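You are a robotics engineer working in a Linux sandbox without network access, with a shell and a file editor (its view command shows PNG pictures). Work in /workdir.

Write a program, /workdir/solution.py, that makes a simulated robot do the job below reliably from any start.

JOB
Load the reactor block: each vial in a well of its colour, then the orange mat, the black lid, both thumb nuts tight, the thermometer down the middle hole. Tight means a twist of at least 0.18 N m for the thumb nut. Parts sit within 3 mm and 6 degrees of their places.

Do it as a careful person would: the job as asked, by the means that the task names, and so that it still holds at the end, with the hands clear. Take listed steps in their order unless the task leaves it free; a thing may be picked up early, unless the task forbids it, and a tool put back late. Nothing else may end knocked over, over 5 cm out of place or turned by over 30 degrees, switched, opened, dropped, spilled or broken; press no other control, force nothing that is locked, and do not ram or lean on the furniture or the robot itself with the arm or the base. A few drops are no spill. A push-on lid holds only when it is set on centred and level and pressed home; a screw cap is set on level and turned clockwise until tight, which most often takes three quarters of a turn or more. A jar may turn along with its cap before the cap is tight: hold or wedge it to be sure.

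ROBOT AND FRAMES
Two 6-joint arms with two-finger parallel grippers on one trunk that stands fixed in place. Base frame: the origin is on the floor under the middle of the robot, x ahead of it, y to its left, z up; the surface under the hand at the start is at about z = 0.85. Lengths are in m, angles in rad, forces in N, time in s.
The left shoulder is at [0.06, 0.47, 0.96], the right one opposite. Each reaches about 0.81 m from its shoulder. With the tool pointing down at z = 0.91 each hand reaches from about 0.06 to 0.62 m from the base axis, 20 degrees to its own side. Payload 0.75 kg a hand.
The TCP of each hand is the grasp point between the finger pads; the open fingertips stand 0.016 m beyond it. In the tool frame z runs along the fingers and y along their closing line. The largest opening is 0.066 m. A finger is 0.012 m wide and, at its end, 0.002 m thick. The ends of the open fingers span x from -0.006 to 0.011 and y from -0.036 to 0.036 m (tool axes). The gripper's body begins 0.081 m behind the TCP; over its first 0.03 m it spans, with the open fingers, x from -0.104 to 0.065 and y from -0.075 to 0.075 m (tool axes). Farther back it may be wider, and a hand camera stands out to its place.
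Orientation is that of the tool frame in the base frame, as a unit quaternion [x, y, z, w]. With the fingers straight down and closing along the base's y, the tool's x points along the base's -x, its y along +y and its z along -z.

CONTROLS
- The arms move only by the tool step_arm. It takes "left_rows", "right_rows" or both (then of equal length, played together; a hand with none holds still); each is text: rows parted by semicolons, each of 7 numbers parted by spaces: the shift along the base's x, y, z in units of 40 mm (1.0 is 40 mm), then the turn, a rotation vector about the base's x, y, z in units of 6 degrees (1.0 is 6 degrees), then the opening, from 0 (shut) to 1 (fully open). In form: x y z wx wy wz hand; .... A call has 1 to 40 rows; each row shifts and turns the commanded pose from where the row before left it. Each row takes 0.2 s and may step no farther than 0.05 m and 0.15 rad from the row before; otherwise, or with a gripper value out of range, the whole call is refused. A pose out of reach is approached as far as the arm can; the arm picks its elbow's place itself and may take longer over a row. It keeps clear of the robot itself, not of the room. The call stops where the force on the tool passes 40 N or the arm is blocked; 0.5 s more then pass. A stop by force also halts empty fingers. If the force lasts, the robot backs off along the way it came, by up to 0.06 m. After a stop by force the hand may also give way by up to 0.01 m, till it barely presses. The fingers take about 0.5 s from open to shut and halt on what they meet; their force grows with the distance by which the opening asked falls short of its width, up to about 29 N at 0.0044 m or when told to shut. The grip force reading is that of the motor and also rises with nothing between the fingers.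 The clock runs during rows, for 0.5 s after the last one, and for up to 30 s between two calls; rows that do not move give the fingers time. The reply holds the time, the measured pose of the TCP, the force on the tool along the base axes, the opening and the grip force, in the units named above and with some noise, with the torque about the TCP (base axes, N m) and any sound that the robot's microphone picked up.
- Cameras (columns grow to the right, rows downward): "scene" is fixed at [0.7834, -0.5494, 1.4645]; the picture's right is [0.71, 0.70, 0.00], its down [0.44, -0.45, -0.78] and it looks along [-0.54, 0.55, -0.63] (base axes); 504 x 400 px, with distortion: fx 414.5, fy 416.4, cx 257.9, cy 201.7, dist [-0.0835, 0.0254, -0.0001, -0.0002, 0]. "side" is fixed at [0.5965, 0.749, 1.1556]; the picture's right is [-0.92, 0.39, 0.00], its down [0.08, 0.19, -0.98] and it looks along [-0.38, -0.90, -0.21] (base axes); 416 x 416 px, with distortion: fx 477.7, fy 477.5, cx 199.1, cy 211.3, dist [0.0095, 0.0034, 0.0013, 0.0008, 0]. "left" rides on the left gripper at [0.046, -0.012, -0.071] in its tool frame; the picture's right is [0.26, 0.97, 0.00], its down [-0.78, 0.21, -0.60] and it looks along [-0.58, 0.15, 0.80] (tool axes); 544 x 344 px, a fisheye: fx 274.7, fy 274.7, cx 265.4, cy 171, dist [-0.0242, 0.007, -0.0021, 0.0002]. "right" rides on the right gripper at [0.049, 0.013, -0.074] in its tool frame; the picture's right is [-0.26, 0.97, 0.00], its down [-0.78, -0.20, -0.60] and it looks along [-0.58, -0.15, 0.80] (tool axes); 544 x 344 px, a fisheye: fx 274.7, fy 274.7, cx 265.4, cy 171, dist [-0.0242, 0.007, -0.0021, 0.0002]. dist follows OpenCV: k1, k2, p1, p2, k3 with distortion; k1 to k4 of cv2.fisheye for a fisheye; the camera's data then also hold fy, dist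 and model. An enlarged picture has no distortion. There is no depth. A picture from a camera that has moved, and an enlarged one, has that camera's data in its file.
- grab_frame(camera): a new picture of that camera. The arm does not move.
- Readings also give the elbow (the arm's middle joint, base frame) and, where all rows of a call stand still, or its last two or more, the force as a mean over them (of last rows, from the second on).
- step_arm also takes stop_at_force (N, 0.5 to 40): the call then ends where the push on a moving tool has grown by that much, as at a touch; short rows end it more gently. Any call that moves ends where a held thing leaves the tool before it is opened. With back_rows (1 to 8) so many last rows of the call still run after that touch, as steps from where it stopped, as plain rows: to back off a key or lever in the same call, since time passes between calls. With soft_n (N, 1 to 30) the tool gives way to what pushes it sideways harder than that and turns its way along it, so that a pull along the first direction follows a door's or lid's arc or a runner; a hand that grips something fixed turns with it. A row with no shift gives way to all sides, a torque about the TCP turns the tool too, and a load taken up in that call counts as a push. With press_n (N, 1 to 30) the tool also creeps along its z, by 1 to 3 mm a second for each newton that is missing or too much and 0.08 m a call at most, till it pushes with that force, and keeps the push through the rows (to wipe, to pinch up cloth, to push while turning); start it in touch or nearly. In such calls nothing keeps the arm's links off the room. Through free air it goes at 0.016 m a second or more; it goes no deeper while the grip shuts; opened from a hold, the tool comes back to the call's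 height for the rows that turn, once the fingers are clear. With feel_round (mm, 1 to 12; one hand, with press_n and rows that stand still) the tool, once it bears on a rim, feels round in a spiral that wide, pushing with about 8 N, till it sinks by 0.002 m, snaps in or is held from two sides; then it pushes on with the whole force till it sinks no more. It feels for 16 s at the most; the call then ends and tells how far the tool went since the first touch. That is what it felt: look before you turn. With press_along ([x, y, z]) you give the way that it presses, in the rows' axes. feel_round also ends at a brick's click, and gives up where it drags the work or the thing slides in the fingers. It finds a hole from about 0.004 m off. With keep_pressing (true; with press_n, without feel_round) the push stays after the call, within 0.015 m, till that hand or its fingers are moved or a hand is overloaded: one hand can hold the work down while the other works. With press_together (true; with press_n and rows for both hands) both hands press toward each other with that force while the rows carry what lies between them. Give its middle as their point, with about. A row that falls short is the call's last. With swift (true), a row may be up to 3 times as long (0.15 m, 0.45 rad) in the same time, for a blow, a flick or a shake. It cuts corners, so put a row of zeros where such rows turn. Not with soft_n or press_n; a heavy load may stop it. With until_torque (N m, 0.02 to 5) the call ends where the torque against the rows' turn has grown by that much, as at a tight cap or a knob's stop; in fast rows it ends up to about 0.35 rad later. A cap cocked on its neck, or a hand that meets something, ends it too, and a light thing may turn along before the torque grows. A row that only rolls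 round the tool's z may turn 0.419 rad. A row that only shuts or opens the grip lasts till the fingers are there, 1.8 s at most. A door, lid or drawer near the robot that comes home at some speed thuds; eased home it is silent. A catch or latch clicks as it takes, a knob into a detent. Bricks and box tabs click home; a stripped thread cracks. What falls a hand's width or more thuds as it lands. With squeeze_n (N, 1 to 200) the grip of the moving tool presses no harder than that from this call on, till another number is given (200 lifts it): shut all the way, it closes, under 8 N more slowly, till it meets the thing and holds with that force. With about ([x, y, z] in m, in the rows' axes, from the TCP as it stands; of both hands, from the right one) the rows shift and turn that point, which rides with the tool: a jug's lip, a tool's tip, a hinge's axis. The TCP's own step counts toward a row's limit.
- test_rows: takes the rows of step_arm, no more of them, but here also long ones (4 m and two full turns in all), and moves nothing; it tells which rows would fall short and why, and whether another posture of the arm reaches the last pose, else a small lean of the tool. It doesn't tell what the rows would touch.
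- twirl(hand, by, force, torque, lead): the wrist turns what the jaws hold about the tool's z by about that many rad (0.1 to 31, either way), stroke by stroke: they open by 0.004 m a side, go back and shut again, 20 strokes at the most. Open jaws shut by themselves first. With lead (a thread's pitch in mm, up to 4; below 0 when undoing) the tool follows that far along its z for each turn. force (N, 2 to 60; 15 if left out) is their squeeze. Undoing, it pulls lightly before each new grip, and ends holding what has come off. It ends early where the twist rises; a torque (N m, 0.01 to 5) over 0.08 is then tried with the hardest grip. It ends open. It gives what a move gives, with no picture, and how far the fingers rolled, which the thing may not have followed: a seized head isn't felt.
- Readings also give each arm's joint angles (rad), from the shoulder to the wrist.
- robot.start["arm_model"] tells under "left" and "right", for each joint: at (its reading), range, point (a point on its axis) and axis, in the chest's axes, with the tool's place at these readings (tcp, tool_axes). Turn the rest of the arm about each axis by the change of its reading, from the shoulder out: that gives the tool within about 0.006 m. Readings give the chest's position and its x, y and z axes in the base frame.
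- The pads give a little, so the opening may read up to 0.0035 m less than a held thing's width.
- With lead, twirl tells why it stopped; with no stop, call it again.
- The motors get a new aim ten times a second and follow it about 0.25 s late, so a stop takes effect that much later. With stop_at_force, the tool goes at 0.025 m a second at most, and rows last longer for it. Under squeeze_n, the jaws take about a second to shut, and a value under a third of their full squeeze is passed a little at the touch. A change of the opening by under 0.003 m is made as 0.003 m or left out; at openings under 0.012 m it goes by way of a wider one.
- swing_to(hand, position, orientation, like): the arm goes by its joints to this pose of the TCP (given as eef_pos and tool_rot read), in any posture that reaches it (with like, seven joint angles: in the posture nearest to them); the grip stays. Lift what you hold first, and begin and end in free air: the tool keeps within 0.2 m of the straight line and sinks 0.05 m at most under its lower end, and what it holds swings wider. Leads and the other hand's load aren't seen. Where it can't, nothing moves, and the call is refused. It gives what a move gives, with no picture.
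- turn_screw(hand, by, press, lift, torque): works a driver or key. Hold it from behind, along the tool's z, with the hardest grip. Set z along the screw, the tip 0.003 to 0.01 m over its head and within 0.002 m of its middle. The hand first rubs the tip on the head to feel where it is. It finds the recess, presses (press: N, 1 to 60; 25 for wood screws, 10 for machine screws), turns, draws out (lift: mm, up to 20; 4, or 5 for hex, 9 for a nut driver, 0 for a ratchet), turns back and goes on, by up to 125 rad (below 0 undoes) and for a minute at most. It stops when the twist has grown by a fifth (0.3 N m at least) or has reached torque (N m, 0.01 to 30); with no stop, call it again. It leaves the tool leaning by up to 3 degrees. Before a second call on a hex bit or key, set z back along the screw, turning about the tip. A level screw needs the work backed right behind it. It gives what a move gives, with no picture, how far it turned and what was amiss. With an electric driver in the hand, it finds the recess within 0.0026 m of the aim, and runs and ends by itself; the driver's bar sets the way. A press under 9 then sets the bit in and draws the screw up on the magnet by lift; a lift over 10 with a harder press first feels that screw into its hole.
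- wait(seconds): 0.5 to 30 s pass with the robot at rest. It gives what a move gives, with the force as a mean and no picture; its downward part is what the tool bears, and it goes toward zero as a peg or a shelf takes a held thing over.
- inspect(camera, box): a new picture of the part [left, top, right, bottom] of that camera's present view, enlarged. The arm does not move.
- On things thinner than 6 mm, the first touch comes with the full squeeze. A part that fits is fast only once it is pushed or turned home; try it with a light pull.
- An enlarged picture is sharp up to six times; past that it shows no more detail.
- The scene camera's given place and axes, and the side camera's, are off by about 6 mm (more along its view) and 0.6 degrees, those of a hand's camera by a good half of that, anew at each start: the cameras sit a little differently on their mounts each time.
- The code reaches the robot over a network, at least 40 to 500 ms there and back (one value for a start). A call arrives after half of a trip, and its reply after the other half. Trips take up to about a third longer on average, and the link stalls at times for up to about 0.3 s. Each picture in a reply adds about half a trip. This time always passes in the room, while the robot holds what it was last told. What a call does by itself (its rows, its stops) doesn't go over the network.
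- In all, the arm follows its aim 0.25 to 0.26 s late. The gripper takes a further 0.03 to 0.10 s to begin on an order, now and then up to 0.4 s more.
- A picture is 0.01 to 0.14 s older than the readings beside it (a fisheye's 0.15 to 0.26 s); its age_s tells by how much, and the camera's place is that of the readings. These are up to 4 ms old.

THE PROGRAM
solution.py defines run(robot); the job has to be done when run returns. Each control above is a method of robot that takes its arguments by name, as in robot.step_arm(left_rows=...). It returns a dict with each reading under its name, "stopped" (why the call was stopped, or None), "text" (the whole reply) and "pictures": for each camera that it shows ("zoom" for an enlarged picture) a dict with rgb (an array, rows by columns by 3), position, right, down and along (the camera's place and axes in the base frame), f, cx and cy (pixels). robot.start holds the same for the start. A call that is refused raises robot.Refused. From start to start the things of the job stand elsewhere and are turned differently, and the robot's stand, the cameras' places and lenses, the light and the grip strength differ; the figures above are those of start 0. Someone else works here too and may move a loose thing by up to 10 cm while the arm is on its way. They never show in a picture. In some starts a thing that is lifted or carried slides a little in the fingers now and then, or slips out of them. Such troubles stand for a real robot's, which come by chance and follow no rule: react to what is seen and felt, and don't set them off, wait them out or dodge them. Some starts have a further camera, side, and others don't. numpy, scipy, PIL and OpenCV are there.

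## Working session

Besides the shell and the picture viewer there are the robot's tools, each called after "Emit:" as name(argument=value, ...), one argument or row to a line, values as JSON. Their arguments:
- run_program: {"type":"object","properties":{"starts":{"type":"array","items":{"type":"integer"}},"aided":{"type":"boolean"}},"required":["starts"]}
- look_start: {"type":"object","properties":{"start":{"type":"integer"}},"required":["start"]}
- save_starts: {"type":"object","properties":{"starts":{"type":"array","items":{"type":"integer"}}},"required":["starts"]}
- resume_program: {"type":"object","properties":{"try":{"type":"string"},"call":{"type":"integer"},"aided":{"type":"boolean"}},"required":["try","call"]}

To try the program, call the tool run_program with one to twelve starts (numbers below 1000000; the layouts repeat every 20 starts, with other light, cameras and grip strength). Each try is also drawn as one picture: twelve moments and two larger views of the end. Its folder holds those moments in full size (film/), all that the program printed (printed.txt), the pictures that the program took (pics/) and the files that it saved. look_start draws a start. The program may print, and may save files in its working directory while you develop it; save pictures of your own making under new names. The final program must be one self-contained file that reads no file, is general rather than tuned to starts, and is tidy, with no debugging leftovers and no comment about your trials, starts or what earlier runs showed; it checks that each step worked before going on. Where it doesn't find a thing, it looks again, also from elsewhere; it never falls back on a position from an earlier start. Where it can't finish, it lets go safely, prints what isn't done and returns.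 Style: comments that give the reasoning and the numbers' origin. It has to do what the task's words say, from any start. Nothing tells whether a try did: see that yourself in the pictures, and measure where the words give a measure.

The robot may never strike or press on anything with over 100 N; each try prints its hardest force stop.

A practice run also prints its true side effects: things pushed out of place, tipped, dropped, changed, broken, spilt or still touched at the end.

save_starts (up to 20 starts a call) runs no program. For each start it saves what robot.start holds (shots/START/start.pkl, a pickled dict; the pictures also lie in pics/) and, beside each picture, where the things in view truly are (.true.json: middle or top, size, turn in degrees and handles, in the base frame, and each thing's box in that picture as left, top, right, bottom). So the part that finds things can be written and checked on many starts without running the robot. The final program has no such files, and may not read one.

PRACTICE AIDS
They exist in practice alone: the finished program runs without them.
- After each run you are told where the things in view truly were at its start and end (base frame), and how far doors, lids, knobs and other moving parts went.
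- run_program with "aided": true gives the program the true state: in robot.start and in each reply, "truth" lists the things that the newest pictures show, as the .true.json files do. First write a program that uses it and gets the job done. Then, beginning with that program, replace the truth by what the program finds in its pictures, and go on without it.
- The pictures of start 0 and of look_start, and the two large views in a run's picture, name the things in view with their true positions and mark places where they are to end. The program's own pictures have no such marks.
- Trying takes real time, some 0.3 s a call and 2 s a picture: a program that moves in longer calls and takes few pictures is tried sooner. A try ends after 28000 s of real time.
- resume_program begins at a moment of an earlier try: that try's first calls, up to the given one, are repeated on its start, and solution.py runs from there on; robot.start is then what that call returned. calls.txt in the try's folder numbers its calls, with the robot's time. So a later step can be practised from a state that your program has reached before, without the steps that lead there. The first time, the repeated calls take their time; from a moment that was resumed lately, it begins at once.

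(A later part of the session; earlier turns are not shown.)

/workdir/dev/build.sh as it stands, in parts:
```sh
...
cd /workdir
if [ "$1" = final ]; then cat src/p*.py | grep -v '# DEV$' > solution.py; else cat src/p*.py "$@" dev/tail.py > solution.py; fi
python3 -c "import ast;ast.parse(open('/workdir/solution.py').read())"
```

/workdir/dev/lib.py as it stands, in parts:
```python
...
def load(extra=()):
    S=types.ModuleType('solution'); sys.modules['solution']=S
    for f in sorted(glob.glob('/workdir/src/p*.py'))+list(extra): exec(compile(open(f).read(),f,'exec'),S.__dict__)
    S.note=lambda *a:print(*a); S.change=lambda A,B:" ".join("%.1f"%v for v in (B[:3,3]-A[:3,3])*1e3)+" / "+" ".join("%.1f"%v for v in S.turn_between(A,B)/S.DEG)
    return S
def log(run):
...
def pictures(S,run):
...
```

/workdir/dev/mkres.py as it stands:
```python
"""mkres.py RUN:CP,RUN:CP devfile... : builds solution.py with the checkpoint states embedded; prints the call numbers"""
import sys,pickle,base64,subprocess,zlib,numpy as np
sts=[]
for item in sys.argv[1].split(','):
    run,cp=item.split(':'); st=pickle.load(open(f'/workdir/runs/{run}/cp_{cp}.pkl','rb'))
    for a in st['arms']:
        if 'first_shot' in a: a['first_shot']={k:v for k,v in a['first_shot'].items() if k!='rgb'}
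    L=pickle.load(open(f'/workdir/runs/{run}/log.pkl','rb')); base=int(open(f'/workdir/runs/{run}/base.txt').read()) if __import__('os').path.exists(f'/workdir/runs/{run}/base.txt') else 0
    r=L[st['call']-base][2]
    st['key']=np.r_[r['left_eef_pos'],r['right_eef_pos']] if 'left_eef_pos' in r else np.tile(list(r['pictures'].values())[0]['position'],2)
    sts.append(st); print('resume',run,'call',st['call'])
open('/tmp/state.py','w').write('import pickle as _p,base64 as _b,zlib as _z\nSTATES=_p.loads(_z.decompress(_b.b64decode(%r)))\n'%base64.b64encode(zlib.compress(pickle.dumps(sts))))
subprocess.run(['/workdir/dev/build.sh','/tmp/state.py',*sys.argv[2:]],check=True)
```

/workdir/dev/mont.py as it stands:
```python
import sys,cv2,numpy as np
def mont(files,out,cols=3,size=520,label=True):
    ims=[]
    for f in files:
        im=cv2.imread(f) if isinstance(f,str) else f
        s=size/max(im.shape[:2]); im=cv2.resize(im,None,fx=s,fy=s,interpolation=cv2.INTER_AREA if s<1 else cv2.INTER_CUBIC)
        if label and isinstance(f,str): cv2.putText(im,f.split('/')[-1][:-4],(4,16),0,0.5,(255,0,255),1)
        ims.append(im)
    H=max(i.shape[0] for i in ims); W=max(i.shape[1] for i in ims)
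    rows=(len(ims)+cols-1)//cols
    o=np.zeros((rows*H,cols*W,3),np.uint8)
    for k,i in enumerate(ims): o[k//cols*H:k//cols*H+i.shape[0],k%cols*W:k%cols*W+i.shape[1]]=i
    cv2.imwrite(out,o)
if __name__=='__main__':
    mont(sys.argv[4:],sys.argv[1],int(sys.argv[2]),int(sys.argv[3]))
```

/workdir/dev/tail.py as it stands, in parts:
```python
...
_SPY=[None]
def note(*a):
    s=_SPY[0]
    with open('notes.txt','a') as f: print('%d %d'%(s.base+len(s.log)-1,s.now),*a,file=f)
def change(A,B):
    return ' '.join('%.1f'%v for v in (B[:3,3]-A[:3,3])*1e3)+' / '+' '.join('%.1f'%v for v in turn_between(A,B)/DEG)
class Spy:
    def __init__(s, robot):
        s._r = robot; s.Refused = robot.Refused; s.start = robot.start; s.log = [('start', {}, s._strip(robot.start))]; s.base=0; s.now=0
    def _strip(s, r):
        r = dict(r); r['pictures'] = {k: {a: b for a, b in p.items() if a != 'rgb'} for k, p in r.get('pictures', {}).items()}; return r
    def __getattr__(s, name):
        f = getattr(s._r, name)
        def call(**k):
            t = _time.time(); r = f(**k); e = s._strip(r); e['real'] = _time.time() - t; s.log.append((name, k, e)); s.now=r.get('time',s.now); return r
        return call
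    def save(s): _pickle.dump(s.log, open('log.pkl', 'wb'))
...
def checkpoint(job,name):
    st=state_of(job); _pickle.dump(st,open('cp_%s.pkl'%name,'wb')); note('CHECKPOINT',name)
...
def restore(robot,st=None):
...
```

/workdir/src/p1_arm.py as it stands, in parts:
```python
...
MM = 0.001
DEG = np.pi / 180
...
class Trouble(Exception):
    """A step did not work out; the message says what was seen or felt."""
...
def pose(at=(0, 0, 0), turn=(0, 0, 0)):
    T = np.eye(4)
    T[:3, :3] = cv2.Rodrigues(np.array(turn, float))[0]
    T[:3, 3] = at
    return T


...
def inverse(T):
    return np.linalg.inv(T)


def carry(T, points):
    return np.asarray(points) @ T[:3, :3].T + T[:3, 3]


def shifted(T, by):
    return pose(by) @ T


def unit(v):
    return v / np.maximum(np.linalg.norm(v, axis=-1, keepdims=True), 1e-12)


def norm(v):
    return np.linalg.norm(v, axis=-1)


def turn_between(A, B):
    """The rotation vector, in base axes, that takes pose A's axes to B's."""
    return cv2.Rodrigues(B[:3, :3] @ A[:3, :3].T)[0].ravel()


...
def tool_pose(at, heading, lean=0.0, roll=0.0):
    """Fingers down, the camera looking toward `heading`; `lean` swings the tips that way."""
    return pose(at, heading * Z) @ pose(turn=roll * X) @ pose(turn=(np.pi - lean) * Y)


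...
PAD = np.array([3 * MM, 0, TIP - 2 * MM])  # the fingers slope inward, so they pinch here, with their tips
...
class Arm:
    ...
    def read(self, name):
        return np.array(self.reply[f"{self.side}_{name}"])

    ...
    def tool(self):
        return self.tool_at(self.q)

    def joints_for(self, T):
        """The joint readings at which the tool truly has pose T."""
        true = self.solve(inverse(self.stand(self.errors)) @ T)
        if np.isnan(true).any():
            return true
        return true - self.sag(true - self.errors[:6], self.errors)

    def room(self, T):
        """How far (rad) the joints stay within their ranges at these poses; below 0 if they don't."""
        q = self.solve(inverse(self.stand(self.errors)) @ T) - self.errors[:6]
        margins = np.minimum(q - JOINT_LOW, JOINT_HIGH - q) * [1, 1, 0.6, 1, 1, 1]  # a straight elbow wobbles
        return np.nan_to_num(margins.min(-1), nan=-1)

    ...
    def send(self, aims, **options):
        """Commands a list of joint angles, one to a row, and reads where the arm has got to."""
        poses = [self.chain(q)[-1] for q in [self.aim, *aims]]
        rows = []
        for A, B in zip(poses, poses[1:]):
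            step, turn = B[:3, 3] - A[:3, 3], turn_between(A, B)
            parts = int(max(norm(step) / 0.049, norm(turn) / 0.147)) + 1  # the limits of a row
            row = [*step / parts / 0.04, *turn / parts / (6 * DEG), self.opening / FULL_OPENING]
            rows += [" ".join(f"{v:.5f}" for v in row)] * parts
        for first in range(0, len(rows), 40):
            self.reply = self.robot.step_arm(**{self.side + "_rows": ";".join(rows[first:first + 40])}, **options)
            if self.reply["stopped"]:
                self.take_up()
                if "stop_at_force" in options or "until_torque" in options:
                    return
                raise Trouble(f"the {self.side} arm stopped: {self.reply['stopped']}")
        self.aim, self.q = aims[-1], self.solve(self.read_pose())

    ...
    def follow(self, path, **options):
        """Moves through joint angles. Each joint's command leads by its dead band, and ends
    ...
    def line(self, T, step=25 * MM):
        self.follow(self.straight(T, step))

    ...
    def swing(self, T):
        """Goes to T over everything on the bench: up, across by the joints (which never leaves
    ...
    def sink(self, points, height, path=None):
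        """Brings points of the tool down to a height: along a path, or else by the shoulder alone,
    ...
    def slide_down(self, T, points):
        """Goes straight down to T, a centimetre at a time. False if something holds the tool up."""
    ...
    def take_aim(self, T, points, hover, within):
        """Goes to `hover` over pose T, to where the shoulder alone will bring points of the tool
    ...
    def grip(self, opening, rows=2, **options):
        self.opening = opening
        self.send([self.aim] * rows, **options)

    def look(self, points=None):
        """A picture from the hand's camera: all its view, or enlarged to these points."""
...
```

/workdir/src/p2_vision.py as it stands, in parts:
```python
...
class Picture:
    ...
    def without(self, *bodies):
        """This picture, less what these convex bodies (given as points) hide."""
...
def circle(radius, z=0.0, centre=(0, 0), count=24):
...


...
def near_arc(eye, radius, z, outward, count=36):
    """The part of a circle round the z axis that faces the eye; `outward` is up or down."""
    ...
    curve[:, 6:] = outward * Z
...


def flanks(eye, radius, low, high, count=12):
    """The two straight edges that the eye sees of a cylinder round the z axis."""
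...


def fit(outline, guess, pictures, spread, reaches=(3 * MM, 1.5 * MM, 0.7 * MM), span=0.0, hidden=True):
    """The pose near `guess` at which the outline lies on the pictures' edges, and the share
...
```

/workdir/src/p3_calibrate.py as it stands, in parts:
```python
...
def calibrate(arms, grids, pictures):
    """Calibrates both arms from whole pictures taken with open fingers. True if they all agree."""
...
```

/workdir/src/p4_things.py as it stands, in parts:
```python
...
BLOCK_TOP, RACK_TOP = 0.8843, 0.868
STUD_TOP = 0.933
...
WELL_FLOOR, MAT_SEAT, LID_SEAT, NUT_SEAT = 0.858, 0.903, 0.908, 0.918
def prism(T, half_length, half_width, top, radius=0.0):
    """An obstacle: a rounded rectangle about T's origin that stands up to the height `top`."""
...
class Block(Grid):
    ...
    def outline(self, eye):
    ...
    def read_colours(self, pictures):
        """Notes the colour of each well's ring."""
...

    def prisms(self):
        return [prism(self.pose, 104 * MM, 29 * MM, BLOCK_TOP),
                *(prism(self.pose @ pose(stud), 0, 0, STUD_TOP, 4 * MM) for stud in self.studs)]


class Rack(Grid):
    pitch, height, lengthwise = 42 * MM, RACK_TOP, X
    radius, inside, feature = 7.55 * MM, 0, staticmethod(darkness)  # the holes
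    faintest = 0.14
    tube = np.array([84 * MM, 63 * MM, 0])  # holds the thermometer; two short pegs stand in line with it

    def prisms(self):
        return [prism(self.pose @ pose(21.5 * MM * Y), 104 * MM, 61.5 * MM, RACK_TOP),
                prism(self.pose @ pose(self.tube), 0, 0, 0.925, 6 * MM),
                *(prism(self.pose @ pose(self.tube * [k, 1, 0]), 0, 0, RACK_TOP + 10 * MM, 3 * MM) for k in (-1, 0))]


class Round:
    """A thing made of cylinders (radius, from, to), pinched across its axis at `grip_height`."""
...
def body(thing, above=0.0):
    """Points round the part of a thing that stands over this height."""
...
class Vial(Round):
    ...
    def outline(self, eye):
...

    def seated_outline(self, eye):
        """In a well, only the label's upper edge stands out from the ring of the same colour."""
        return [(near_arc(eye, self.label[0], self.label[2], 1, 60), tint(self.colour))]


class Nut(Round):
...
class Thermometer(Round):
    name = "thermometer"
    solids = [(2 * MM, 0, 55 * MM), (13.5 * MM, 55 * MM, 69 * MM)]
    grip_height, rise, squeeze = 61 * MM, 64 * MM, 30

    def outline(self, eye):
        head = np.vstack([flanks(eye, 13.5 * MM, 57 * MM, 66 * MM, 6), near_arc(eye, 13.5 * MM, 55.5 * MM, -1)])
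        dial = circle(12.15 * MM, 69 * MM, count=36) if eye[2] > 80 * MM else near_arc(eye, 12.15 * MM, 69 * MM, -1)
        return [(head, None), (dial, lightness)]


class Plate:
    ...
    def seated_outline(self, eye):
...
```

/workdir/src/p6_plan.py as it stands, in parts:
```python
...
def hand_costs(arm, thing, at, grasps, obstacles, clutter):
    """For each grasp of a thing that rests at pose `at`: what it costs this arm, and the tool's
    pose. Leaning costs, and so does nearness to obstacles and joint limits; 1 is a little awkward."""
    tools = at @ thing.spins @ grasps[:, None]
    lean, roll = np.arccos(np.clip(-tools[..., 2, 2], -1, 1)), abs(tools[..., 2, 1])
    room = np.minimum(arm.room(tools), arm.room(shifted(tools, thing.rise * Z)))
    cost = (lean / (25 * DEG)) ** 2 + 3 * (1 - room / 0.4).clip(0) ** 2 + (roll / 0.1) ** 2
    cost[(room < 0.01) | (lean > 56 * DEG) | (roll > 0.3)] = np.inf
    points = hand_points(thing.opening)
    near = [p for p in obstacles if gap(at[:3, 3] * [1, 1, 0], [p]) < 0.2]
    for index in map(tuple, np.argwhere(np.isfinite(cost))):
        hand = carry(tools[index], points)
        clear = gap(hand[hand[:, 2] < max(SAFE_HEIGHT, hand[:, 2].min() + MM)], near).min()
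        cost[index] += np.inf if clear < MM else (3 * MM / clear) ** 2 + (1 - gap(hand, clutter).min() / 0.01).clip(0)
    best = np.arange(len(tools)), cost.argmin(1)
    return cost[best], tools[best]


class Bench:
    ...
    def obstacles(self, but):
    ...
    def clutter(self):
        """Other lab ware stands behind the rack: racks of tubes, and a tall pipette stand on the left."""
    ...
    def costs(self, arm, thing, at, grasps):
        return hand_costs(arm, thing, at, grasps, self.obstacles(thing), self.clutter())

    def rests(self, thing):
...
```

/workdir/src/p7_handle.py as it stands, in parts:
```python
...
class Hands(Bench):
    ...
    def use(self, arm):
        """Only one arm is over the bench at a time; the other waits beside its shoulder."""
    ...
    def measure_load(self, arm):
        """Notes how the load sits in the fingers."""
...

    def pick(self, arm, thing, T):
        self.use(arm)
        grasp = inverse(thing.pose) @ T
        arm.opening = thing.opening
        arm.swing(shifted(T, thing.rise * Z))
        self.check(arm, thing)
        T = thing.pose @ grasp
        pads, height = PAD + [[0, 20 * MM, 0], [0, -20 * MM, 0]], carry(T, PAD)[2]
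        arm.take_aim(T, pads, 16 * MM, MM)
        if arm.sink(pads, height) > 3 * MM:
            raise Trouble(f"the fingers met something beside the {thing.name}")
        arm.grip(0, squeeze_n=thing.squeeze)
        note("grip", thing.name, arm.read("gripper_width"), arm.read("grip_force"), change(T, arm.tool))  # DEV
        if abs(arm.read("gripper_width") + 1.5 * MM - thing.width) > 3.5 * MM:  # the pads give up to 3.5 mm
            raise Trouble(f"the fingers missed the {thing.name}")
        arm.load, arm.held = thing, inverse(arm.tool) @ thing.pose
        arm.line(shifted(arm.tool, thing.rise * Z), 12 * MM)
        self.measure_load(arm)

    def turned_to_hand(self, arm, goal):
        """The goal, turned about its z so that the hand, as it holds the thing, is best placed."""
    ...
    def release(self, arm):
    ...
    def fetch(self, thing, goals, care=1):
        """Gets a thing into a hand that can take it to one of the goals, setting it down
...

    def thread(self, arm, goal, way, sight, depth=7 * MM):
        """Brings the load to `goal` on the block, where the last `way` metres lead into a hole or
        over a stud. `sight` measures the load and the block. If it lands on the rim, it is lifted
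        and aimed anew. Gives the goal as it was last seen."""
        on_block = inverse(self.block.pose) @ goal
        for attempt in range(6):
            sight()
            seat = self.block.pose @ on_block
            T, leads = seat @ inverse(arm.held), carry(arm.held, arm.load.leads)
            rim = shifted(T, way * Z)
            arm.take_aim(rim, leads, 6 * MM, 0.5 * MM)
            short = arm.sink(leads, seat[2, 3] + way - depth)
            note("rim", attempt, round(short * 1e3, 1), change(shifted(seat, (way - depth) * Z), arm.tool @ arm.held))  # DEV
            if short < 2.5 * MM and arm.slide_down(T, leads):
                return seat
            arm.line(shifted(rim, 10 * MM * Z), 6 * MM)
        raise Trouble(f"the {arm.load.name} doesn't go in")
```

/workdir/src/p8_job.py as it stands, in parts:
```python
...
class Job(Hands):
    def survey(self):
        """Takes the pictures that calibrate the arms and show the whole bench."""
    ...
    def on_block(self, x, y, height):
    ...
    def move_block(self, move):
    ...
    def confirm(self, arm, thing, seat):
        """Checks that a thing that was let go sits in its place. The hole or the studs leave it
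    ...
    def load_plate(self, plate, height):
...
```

View /workdir/v/a.png

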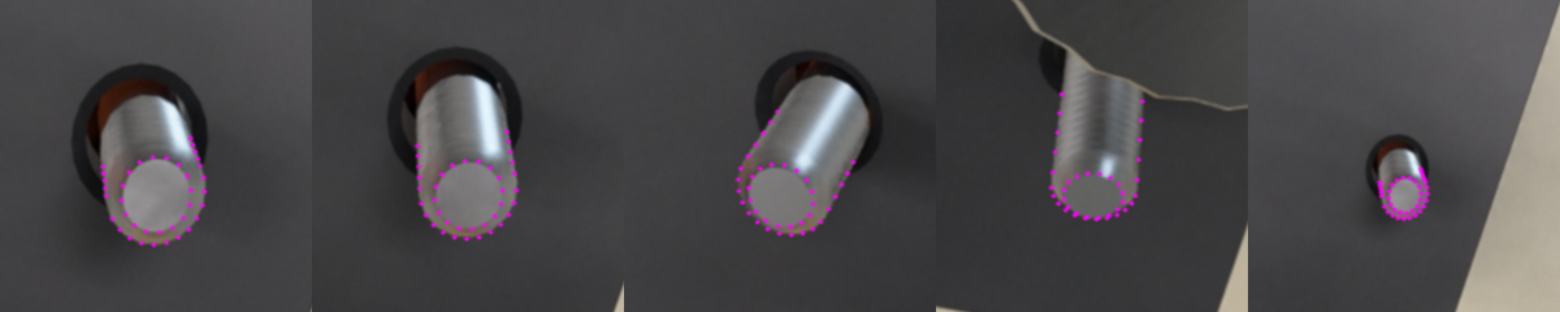

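```bash
cd /workdir; python3 - <<'EOF'
s=open('src/p1_arm.py').read()
s=s.replace("""        rows = []
        for A, B in zip(poses, poses[1:]):
            step, turn = B[:3, 3] - A[:3, 3], turn_between(A, B)
            parts = int(max(norm(step) / 0.049, norm(turn) / 0.147)) + 1  # the limits of a row
""","""        rows, longest = [], 2.94 if options.get("swift") else 0.98  # a row may take 0.05 m and 0.15 rad, or thrice that
        for A, B in zip(poses, poses[1:]):
            step, turn = B[:3, 3] - A[:3, 3], turn_between(A, B)
            parts = int(max(norm(step) / 0.05, norm(turn) / 0.15) / longest) + 1
""")
open('src/p1_arm.py','w').write(s)

s=open('src/p6_plan.py').read()
s=s.replace('''    """For each grasp of a thing that rests at pose `at`: what it costs this arm, and the tool's
    pose. Leaning''','''    """For each grasp and spin of a thing that rests at pose `at`: what it costs this arm, and the
    tool's pose. Leaning''')
s=s.replace("""    best = np.arange(len(tools)), cost.argmin(1)
    return cost[best], tools[best]
""","""    return cost, tools
""")
s=s.replace("""        return hand_costs(arm, thing, at, grasps, self.obstacles(thing), self.clutter())
""",'''        """The cost and the tool's pose for each grasp, at its best spin."""
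        cost, tools = hand_costs(arm, thing, at, grasps, self.obstacles(thing), self.clutter())
        best = np.arange(len(tools)), cost.argmin(1)
        return cost[best], tools[best]
''')
s+='''
    def stroke(self, nut):
        """An arm and its grasps, 15 degrees apart, along the best clockwise stroke round a nut on its
        stud. Upright, that is a roll of the wrist alone; the hand leans only to reach far."""
        choices = []
        for arm, lean in itertools.product(self.arms, (0, 10, 20, 30, 40)):
            grasp = tool_pose(nut.grip_height * Z, 0, lean * DEG) @ pose(-PAD[2] * Z)
            cost = hand_costs(arm, nut, nut.pose, grasp[None], self.obstacles(nut), self.clutter())[0][0]
            cost = np.tile(cost[::-1], 2) - (lean / 25) ** 2
            for ok, run in itertools.groupby(range(len(cost)), lambda k: cost[k] < 2.5):
                run = list(run)[:len(nut.spins) - 1]
                if ok and len(run) > 2:
                    worth = (len(run) - 1) / (2 + lean / 5 + cost[run].mean())
                    choices.append((worth, arm, np.tile(nut.spins[::-1], (2, 1, 1))[run] @ grasp))
        if not choices:
            raise Trouble("no hand can turn the thumb nut")
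        return max(choices, key=lambda choice: choice[0])[1:]
'''
open('src/p6_plan.py','w').write(s)

s=open('src/p4_things.py').read()
s=s.replace('''class Rack(Grid):''','''def stud_outline(eye):
    """An M6 stud, about the middle of its chamfered tip."""
    far = circle(3 * MM, -MM)
    return [(np.vstack([flanks(eye, 3 * MM, -12 * MM, -MM, 5), far[far[:, 6:8] @ eye[:2] < 0], circle(2.1 * MM, count=16)]), None)]


def hole_outline(eye):
    """The middle hole of the lid: its chamfer and its bore."""
    return [(np.vstack([circle(3.65 * MM), circle(2.7 * MM, -MM)]), None)]


class Rack(Grid):''')
s=s.replace('''        return [(head, None), (dial, lightness)]
''','''        hidden = 12 * MM * max(eye[2] - 55 * MM, 0) / max(norm(eye[:2]) - 13.5 * MM, MM)  # by the head
        if self.drawn and hidden < 48 * MM:
            head = np.vstack([head, flanks(eye, 2 * MM, 2 * MM, 53 * MM - hidden, 12), near_arc(eye, 2 * MM, 0, -1, 16)])
        return [(head, None), (dial, lightness)]
''')
s=s.replace('''    grip_height, rise, squeeze = 61 * MM, 64 * MM, 30
''','''    grip_height, rise, squeeze = 61 * MM, 64 * MM, 30
    drawn = False  # out of its tube, the stem shows
''')
open('src/p4_things.py','w').write(s)

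s=open('src/p7_handle.py').read()
s=s.replace("""        pads, height = PAD + [[0, 20 * MM, 0], [0, -20 * MM, 0]], carry(T, PAD)[2]
        arm.take_aim(T, pads, 16 * MM, MM)
        if arm.sink(pads, height) > 3 * MM:
            raise Trouble(f"the fingers met something beside the {thing.name}")
        arm.grip(0, squeeze_n=thing.squeeze)
        note("grip", thing.name, arm.read("gripper_width"), arm.read("grip_force"), change(T, arm.tool))  # DEV
        if abs(arm.read("gripper_width") + 1.5 * MM - thing.width) > 3.5 * MM:  # the pads give up to 3.5 mm
            raise Trouble(f"the fingers missed the {thing.name}")
""","""        self.close_on(arm, thing, T, 16 * MM)
""")
s=s.replace('''    def pick(self''','''    def close_on(self, arm, thing, T, hover):
        """Brings the open fingers to pose T, coming down by `hover`, and shuts them on the thing."""
        pads, height = PAD + [[0, 20 * MM, 0], [0, -20 * MM, 0]], carry(T, PAD)[2]
        arm.take_aim(T, pads, hover, MM)
        if arm.sink(pads, height) > 3 * MM:
            raise Trouble(f"the fingers met something beside the {thing.name}")
        arm.grip(0, squeeze_n=thing.squeeze)
        note("grip", thing.name, arm.read("gripper_width"), arm.read("grip_force"), change(T, arm.tool))  # DEV
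        if abs(arm.read("gripper_width") + 1.5 * MM - thing.width) > 3.5 * MM:  # the pads give up to 3.5 mm
            raise Trouble(f"the fingers missed the {thing.name}")

    def pick(self''')
s=s.replace("""        T = thing.pose @ grasp
        self.close_on(arm, thing, T, 16 * MM)
""","""        self.close_on(arm, thing, thing.pose @ grasp, 16 * MM)
""")
s=s.replace("sight, depth=7 * MM):","sight):").replace("        on_block = inverse(self.block.pose) @ goal\n","        on_block, depth = inverse(self.block.pose) @ goal, min(way, 7 * MM)\n")
s=s.replace("if short < 2.5 * MM and arm.slide_down(T, leads):","if short < 2.5 * MM and (depth == way or arm.slide_down(T, leads)):")
open('src/p7_handle.py','w').write(s)

s=open('src/p8_job.py').read()
s+='''
    def sight_mark(self, arm, goal, way, outline, mark):
        """Sights a stud or the middle hole, at `mark` in the block's axes, with the load held 3 cm
        beyond it, and comes back over it."""
        over = shifted(goal, (way + 14 * MM) * Z) @ inverse(arm.held)
        level = unit(over[:3, 0] * [1, 1, 0])
        views = [shifted(over, 30 * MM * aside) for aside in (-level, np.cross(Z, level), np.cross(level, Z))]
        view = next((T for T in views if arm.room(T) > 0), over)
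        arm.line(view) if norm(arm.tool[:3, 3] - view[:3, 3]) < 0.05 else arm.swing(view)
        self.measure_load(arm)
        expected = self.block.pose @ pose(mark)
        picture = arm.look(expected[None, :3, 3]).without(body(arm.load, goal[2, 3] + way + 50 * MM * (arm.load is self.thermometer)))
        T, support = fit(outline, expected, [picture], [3 * MM, 3 * MM, 0.5 * MM] + [0.1 * DEG] * 3, **Round.search)
        note("mark", round(support, 2), change(expected, T))  # DEV
        if support < 0.6:
            raise Trouble("the block isn't where it was")
        self.move_block(pose(T[:3, 3] - expected[:3, 3]))

    def load_nut(self, nut):
        studs = [stud for stud in self.block.studs if all(norm(thing.pose[:2, 3] - carry(self.block.pose, stud)[:2]) > 10 * MM for thing in self.placed)]
        way = 6 * MM  # it slides so far before the thread bites
        goals = [self.on_block(*stud[:2], STUD_TOP - way) for stud in studs]
        arm, index = self.fetch(nut, goals, 3)
        goal, tip = self.turned_to_hand(arm, goals[index]), studs[index] + (STUD_TOP - BLOCK_TOP) * Z
        seat = self.thread(arm, goal, way, lambda: self.sight_mark(arm, goal, way, stud_outline, tip))
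        note("deeper", arm.sink(carry(arm.held, nut.leads), seat[2, 3] - 5 * MM), change(seat, arm.tool @ arm.held))  # DEV
        seat[2, 3] = (arm.tool @ arm.held)[2, 3]
        self.release(arm)
        nut.pose = seat
        self.placed.add(nut)

    def gauge(self, arm, nut):
        """Notes how far down its stud a nut is."""
        T, support = fit(nut.outline, nut.pose, [arm.look(body(nut))], [MM, MM, 2 * MM, 0.5 * DEG, 0.5 * DEG, 0.01 * DEG], **nut.search)
        note("gauge", round(support, 2), change(nut.pose, T), round(T[2, 3] * 1e3, 1), seen("thumb nut"))  # DEV
        if support < 0.45 or T[2, 3] > STUD_TOP:
            raise Trouble("the thumb nut isn't on its stud")
        nut.pose = pose(T[:3, 3])

    def tighten(self, nut):
        nut.pose = pose(nut.pose[:3, 3])
        arm, grasps = self.stroke(nut)
        note("stroke", arm.side, len(grasps), np.degrees(np.arccos(-grasps[0, 2, 2])))  # DEV
        self.use(arm)
        arm.opening = nut.opening
        arm.swing(shifted(nut.pose @ grasps[0], 25 * MM * Z))
        for stroke in range(14):
            self.gauge(arm, nut)
            self.close_on(arm, nut, nut.pose @ grasps[0], 3 * MM if stroke else 14 * MM)
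            path = np.array([arm.joints_for(nut.pose @ grasp) for grasp in grasps])
            path += arm.q - path[0]
            arm.follow(path[1:], until_torque=0.12)
            note("turned", arm.reply["stopped"], round(arm.q[5] - path[0, 5], 2), arm.read("ft_torque"), arm.read("wrist_force"), change(nut.pose @ grasps[0], arm.tool))  # DEV
            if arm.reply["stopped"]:
                for k in range(8):
                    arm.send([arm.aim + 0.015 * np.eye(6)[5]] * 3)
                    note("  push", k, round(arm.q[5], 3), arm.read("ft_torque"), arm.read("wrist_force"))  # DEV
                    if abs(arm.read("ft_torque")[2]) > 0.3:
                        break
                arm.grip(nut.opening)
                self.gauge(arm, nut)
                arm.line(shifted(arm.tool, 30 * MM * Z), 10 * MM)
                return
            arm.grip(nut.opening)
            arm.follow(path[::-1][1:], swift=True)

    def load_thermometer(self):
        thing, way = self.thermometer, 55 * MM
        goal = self.on_block(0, 0, NUT_SEAT - way)
        arm, _ = self.fetch(thing, [goal], 2)
        thing.drawn = True
        goal = self.turned_to_hand(arm, goal)
        seat = self.thread(arm, goal, way, lambda: self.sight_mark(arm, goal, way, hole_outline, (NUT_SEAT - BLOCK_TOP) * Z))
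        self.release(arm)
        thing.drawn = False
        self.confirm(arm, thing, seat)
'''
open('src/p8_job.py','w').write(s)

s=open('src/p4_things.py').read()
s=s.replace('''    def seated_outline(self, eye):
        return self.outline(eye)

''','')
s=s.replace('''    def prisms(self):
        axis = self.pose''','''    def seated_outline(self, eye):
        return self.outline(eye)

    def prisms(self):
        axis = self.pose''')
s=s.replace('''    def prisms(self):
        return [prism(self.pose, 104 * MM, 29 * MM, carry''','''    seated_outline = outline

    def prisms(self):
        return [prism(self.pose, 104 * MM, 29 * MM, carry''')
open('src/p4_things.py','w').write(s)
s=open('dev/tail.py').read()
s=s.replace("class Spy:","""def seen(name):
    return [(t['centre'],t['yaw'],t.get('tilt')) for t in (_SPY[0].log[-1][2].get('truth') or []) if t['name']==name]
class Spy:""")
open('dev/tail.py','w').write(s)
EOF
cat > dev/g1.py <<'EOF'
def run(robot):
    job=restore(robot)
    job.load_plate(job.lid,LID_SEAT); checkpoint(job,'lid')
    job.load_nut(job.nuts[1]); checkpoint(job,'nut')
    job.tighten(job.nuts[1]); checkpoint(job,'tight')
    job.load_thermometer()
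EOF
python3 dev/mkres.py 018_start46:mat dev/g1.py
```

```text
resume 018_start46 call 587
```

Emit:
resume_program(
  try="018_start46",
  call=587,
  aided=true,
)

```text
start 46: the program ran to its end; ended at 1292 s after 200 calls; force stops 0; side effects: none; picture: runs/021_start46/film.png
truly, at the start (base frame, m): reactor block middle [0.366, -0.036, 0.891], turned -87.0 degrees; red vial middle [0.465, 0.091, 0.872], turned -174.0 degrees; yellow vial middle [0.297, 0.31, 0.872], turned -36.0 degrees; green vial middle [0.388, 0.109, 0.872], turned 31.0 degrees; blue vial middle [0.342, 0.113, 0.872], turned -160.0 degrees; purple vial middle [0.423, 0.12, 0.872], turned 77.0 degrees; blue vial middle [0.463, 0.301, 0.872], turned 2.0 degrees; purple vial middle [0.247, 0.297, 0.872], turned 72.0 degrees; red vial middle [0.253, 0.167, 0.872], turned 50.0 degrees; yellow vial middle [0.249, 0.213, 0.872], turned 82.0 degrees; green vial middle [0.408, 0.323, 0.872], turned 31.0 degrees; seal mat middle [0.486, -0.043, 0.862], turned -74.0 degrees; reactor lid middle [0.26, -0.017, 0.865], turned -91.0 degrees; thermometer middle [0.469, 0.247, 0.904], turned -90.0 degrees; thumb nut middle [0.264, 0.117, 0.858], turned 21.0 degrees; thumb nut middle [0.352, 0.312, 0.858], turned 144.0 degrees
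truly, at the end (base frame, m): reactor block middle [0.366, -0.035, 0.891], turned -87.0 degrees; red vial middle [0.348, 0.025, 0.88], turned 84.0 degrees; green vial middle [0.351, -0.035, 0.88], turned -7.0 degrees; blue vial middle [0.378, 0.026, 0.88], turned -112.0 degrees; blue vial middle [0.352, -0.065, 0.88], turned -4.0 degrees; purple vial middle [0.353, -0.096, 0.88], turned 147.0 degrees; seal mat middle [0.366, -0.034, 0.907], turned -88.0 degrees; reactor lid middle [0.365, -0.035, 0.914], turned -87.0 degrees; thermometer middle [0.366, -0.035, 0.898], turned -101.0 degrees; thumb nut middle [0.264, 0.117, 0.858], turned 21.0 degrees; thumb nut middle [0.362, 0.054, 0.925], turned 113.0 degrees; lid rest middle [0.26, -0.017, 0.855], turned -91.0 degrees; mat rest middle [0.486, -0.043, 0.855], turned -74.0 degrees; vial holder middle [0.385, 0.205, 0.888], turned -90.0 degrees; tube cap middle [0.6, 0.15, 0.964], turned 175.0 degrees; sample tube middle [0.6, 0.15, 0.91], turned 175.0 degrees
truly, parts that move: lab cleaner bottle trigger turns from 0 (shut) to 20 (open) degrees: -0 at the start, -0 to -0 on the way, -0 at the end; pipette plunger slides from 0 (shut) to 14 (open) mm: -0 at the start, -0 to -0 on the way, -0 at the end; tip drawer slides from 0 (shut) to 380 (open) mm: 0 at the start, 0 to 0 on the way, 0 at the end
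```

```bash
cd /workdir; grep -v ' aim ' runs/021_start46/notes.txt | sed -n '/CHECKPOINT lid/,$p' | cut -c1-250
```

```text
623 969 CHECKPOINT lid
623 969 route thumb nut left to goal cost 4.7 0.0 0.7 lean [0, 0]
630 981 check thumb nut 0.79 0.9 -0.1 0.3 / 0.7 0.9 0.0
633 987 grip thumb nut 0.0255 29.7 0.9 -0.4 0.4 / 0.0 -0.2 -0.2
636 989 load thumb nut 0.77 -0.2 -0.0 -0.8 / 0.3 0.6 -0.0 pad [ 0.6 -0.4  8.6]
644 1005 load thumb nut 0.81 -0.5 -0.0 -0.3 / -0.4 -3.7 -0.0 pad [ 0.7 -0.3  8.3]
646 1006 mark 0.92 0.1 -0.9 -0.0 / -0.0 -0.0 -0.0
652 1017   nudge 2.0 -1.1
652 1017 rim 0 -1.1 -0.3 0.2 -1.1 / 0.5 0.6 0.3
654 1019   nudge 3.1 3.0
655 1020 deeper 0.0030017904094042924 -1.1 0.5 -2.1 / 0.7 0.9 0.3
657 1023 CHECKPOINT nut
657 1023 stroke left 22 0.0
662 1035 gauge 0.83 -0.9 0.6 0.8 / 0.4 0.2 0.0 925.6 [([0.264, 0.117, 0.858], 21.0, 0), ([0.361, 0.054, 0.932], -32.0, 0)]
665 1040 grip thumb nut 0.026 30.3 0.5 -0.1 1.2 / -0.3 -0.3 -0.2
667 1052 turned None 5.5 [0.09 0.11 0.06] [ 1.2 -2.1 -0.3] 0.6 -0.4 0.3 / -0.2 0.3 44.9
671 1059 gauge 0.65 -0.1 -0.1 -0.8 / 0.4 0.1 0.0 924.8 [([0.264, 0.117, 0.858], 21.0, 0), ([0.36, 0.054, 0.931], 15.0, 0)]
674 1063 grip thumb nut 0.026 30.1 0.3 -0.2 0.2 / 0.1 0.1 0.3
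676 1074 turned None 5.5 [ 0.1   0.   -0.01] [ 1.6 -2.4  0.2] 0.7 -0.0 -0.5 / -0.1 0.4 45.2
681 1082 gauge 0.74 0.1 -0.1 -1.0 / 0.3 0.1 0.0 923.8 [([0.264, 0.117, 0.858], 21.0, 0), ([0.361, 0.054, 0.93], 61.0, 0)]
685 1088 grip thumb nut 0.026 30.1 0.3 -0.6 -0.2 / -0.5 0.3 -0.0
687 1100 turned None 5.5 [-0.19 -0.23  0.08] [-2.4  3.1  0.5] 0.9 -0.0 -0.8 / -0.3 0.9 45.1
692 1108 gauge 0.79 0.3 -0.1 -0.5 / 0.3 0.1 0.0 923.3 [([0.264, 0.117, 0.858], 21.0, 0), ([0.361, 0.054, 0.929], 107.0, 0)]
696 1114 grip thumb nut 0.026 30.0 0.1 0.7 0.1 / -0.1 0.3 -0.1
698 1128 turned None 5.5 [0.07 0.01 0.03] [-0.6  2.5  0.3] 0.8 0.6 -0.6 / 0.0 0.9 45.4
702 1135 gauge 0.82 1.1 -0.1 -0.7 / 0.3 0.0 -0.0 922.6 [([0.264, 0.117, 0.858], 21.0, 0), ([0.362, 0.054, 0.929], 154.0, 0)]
706 1141 grip thumb nut 0.026 30.1 0.2 -0.1 -0.3 / -0.1 0.4 0.3
708 1155 turned None 5.51 [ 0.08 -0.05 -0.02] [-5.6  7.3  0.2] 0.9 0.6 -0.9 / -0.2 1.2 45.2
712 1162 gauge 0.74 0.5 0.3 -1.1 / 0.4 0.0 0.0 921.5 [([0.264, 0.117, 0.858], 21.0, 0), ([0.362, 0.054, 0.928], -157.0, 0)]
716 1168 grip thumb nut 0.0255 29.7 -0.2 -0.1 0.3 / -0.7 0.8 0.1
718 1181 turned None 5.5 [ 0.01 -0.02 -0.03] [-6.8  8.4  0.1] -0.7 0.5 -0.4 / -0.6 1.5 45.0
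723 1189 gauge 0.64 -1.4 0.4 -1.1 / 0.3 -0.0 0.0 920.4 [([0.264, 0.117, 0.858], 21.0, 0), ([0.361, 0.054, 0.927], -97.0, 0)]
726 1193   nudge 1.8 -0.8
727 1194 grip thumb nut 0.0242 29.4 -0.1 0.2 -0.8 / -0.1 0.3 -0.0
729 1204 turned None 5.5 [0.15 0.1  0.03] [-3.1  2.6  0.3] -0.3 0.2 -1.5 / -0.4 0.6 45.1
734 1212 gauge 0.79 -0.1 -0.2 -1.0 / 0.4 0.0 0.0 919.5 [([0.264, 0.117, 0.858], 21.0, 0), ([0.361, 0.054, 0.926], -52.0, 0)]
738 1218   nudge 2.5 -1.2
739 1219 grip thumb nut 0.0242 29.8 0.3 -0.2 -1.2 / -0.4 0.2 0.3
740 1230 turned stopped in row 26 (left hand): the torque grew by the amount asked; the commanded pose is now the measured one 3.32 [ 0.31  0.27 -0.08] [  7.6 -10.5   5.4] 0.8 0.8 -1.9 / -0.1 1.9 170.5
741 1231   push 0 0.567 [-0.26 -0.42  0.  ] [-5.4  5.6  0.5]
742 1233   push 1 0.577 [0.45 0.28 0.05] [  7.6 -10.9   6.6]
743 1234   push 2 0.594 [-0.2  -0.32  0.07] [-4.1  5.4 -0.1]
744 1235   push 3 0.608 [-0.24 -0.42  0.09] [-4.5  6.2  0.3]
745 1236   push 4 0.623 [0.47 0.25 0.09] [  7.5 -10.5   6.1]
746 1237   push 5 0.643 [-0.2  -0.36  0.04] [-4.6  5.7 -0.7]
747 1238   push 6 0.649 [0.43 0.28 0.09] [  7.2 -11.2   6.1]
748 1240   push 7 0.669 [-0.18 -0.36  0.09] [-4.3  6.3 -0.9]
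751 1242 gauge 0.67 1.0 -0.2 -1.7 / 0.2 0.0 -0.0 917.7 [([0.264, 0.117, 0.858], 21.0, 0), ([0.362, 0.054, 0.925], 113.0, 0)]
752 1244 CHECKPOINT tight
752 1244 route thermometer left to goal cost 7.8 0.7 3.1 lean [20, 20]
757 1249 check thermometer 0.93 0.2 0.3 0.6 / 0.5 0.2 -0.0
761 1257 grip thermometer 0.0255 30.3 -0.0 0.3 0.7 / -0.1 -0.1 0.0
764 1260 load thermometer 0.77 -0.2 1.7 -0.5 / -1.0 -0.2 0.4 pad [-0.3 -0.2 61.2]
769 1267 load thermometer 0.78 -0.4 -1.1 0.1 / 0.9 -0.3 -0.3 pad [-0.3 -0.2 61.2]
771 1268 mark 0.67 1.9 0.0 0.2 / -0.0 -0.0 -0.0
773 1271 rim 0 0.3 -0.2 0.2 0.3 / 0.8 0.3 0.1
774 1273   slide 39 -1.6 -0.3 0.5 -1.6 / -0.0 0.1 -0.3
776 1276   nudge 1.9 2.4
776 1276   slide 29 2.4 -0.0 -0.2 2.4 / 0.1 -0.1 0.1
777 1278   slide 19 -4.0 -0.1 -0.3 -4.0 / 0.1 0.2 -0.0
778 1280   slide 10 -0.2 -0.0 -0.2 -0.2 / -0.0 -0.0 -0.0
780 1283   nudge 2.5 1.8
780 1283   slide 0 1.8 -0.2 -0.1 1.8 / -0.2 0.1 -0.0
787 1291 confirm thermometer 0.89 -0.2 0.2 1.1 / -1.0 0.1 -0.0
```

```bash
cd /workdir
python3 - <<'EOF'
import pickle
for run in ('021_start46','018_start46','018_start58','018_start40'):
    L=pickle.load(open(f'runs/{run}/log.pkl','rb')); 
    pic=[r['real'] for n,k,r in L[1:] if n in('inspect','grab_frame')]; mv=[r['real'] for n,k,r in L[1:] if n=='step_arm']
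    T=[r['time'] for n,k,r in L if 'time' in r]
    print(run,len(pic),round(sum(pic)),len(mv),round(sum(mv)),round(T[-1]-T[0]))
EOF
sed -n 710,730p runs/021_start46/calls.txt | tr '\n' ';'; mkdir -p dev/cache; cat > dev/h0.py <<'EOF'
from lib import *
S=load(); S.note=lambda *a:None
for run in sys.argv[1:]:
    arms,P=pictures(S,run); W=[p for p in P if p.lens is not None and p.i>0][:20]; G=[S.Block(),S.Rack()]
    ok=S.calibrate([arms['right'],arms['left']],G,W); G[0].read_colours(W)
    pickle.dump(dict(err=[arms[h].errors for h in('right','left')],G=[g.pose for g in G],colours=G[0].colours),open('/workdir/dev/cache/%s.pkl'%run,'wb')); print(run,ok)
EOF
(python3 dev/h0.py 010_start20 010_start24 010_start25 010_start26 010_start33 010_start34 010_start37 & python3 dev/h0.py 010_start38 010_start39 011_start57 018_start40 018_start46 018_start58 018_start63; wait); cat dev/truth.py; python3 -c "
import json,glob
t=json.load(open(glob.glob('shots/13/pics/*scene.true.json')[0])); 
for x in (t if isinstance(t,list) else t['things'])[-4:]: print(x)"
```

```text
021_start46 23 33 177 962 377
018_start46 97 144 510 1222 945
018_start58 113 218 636 1718 1478
018_start40 30 51 104 254 216
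710 1162.1 s step_arm;711 1162.9 s step_arm;712 1163.0 s inspect;713 1164.4 s step_arm;714 1166.2 s step_arm;715 1167.5 s step_arm;716 1168.7 s step_arm;717 1179.5 s step_arm;718 1181.0 s step_arm;719 1182.2 s step_arm;720 1187.6 s step_arm;721 1188.3 s step_arm;722 1189.1 s step_arm;723 1189.2 s inspect;724 1190.7 s step_arm;725 1192.1 s step_arm;726 1193.4 s step_arm;727 1194.6 s step_arm;728 1203.2 s step_arm;729 1204.7 s step_arm;730 1205.7 s step_arm;010_start38 True
010_start39 True
011_start57 True
018_start40 True
018_start46 True
018_start58 True
018_start63 True
010_start20 True
010_start24 True
010_start25 True
010_start26 True
010_start33 True
010_start34 True
010_start37 True
import json,glob,pickle,numpy as np
def truth(s):
    out={}
    for f in sorted(glob.glob('/workdir/shots/%d/pics/*.true.json'%(s%20))):
        for t in json.load(open(f))['things']: out[(t['name'],tuple(t['centre']))]=t
    return list(out.values())
{'name': 'reactor lid', 'centre': [0.274, -0.041, 0.865], 'size': [0.208, 0.058, 0.01], 'yaw': -93.0, 'tilt': 0, 'foot_top_z': [0.86, 0.87], 'box': [218, 160, 287, 229]}
{'name': 'thermometer', 'centre': [0.469, 0.197, 0.904], 'size': [0.027, 0.027, 0.069], 'yaw': -90.0, 'tilt': 0, 'foot_top_z': [0.87, 0.939], 'box': [249, 300, 263, 315]}
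{'name': 'thumb nut', 'centre': [0.288, 0.079, 0.862], 'size': [0.027, 0.027, 0.016], 'yaw': -178.0, 'tilt': 90, 'foot_top_z': [0.845, 0.88], 'box': [277, 224, 287, 235]}
{'name': 'thumb nut', 'centre': [0.441, 0.144, 0.876], 'size': [0.027, 0.027, 0.016], 'yaw': -39.0, 'tilt': 0, 'foot_top_z': [0.868, 0.884], 'box': [243, 281, 256, 295]}
```

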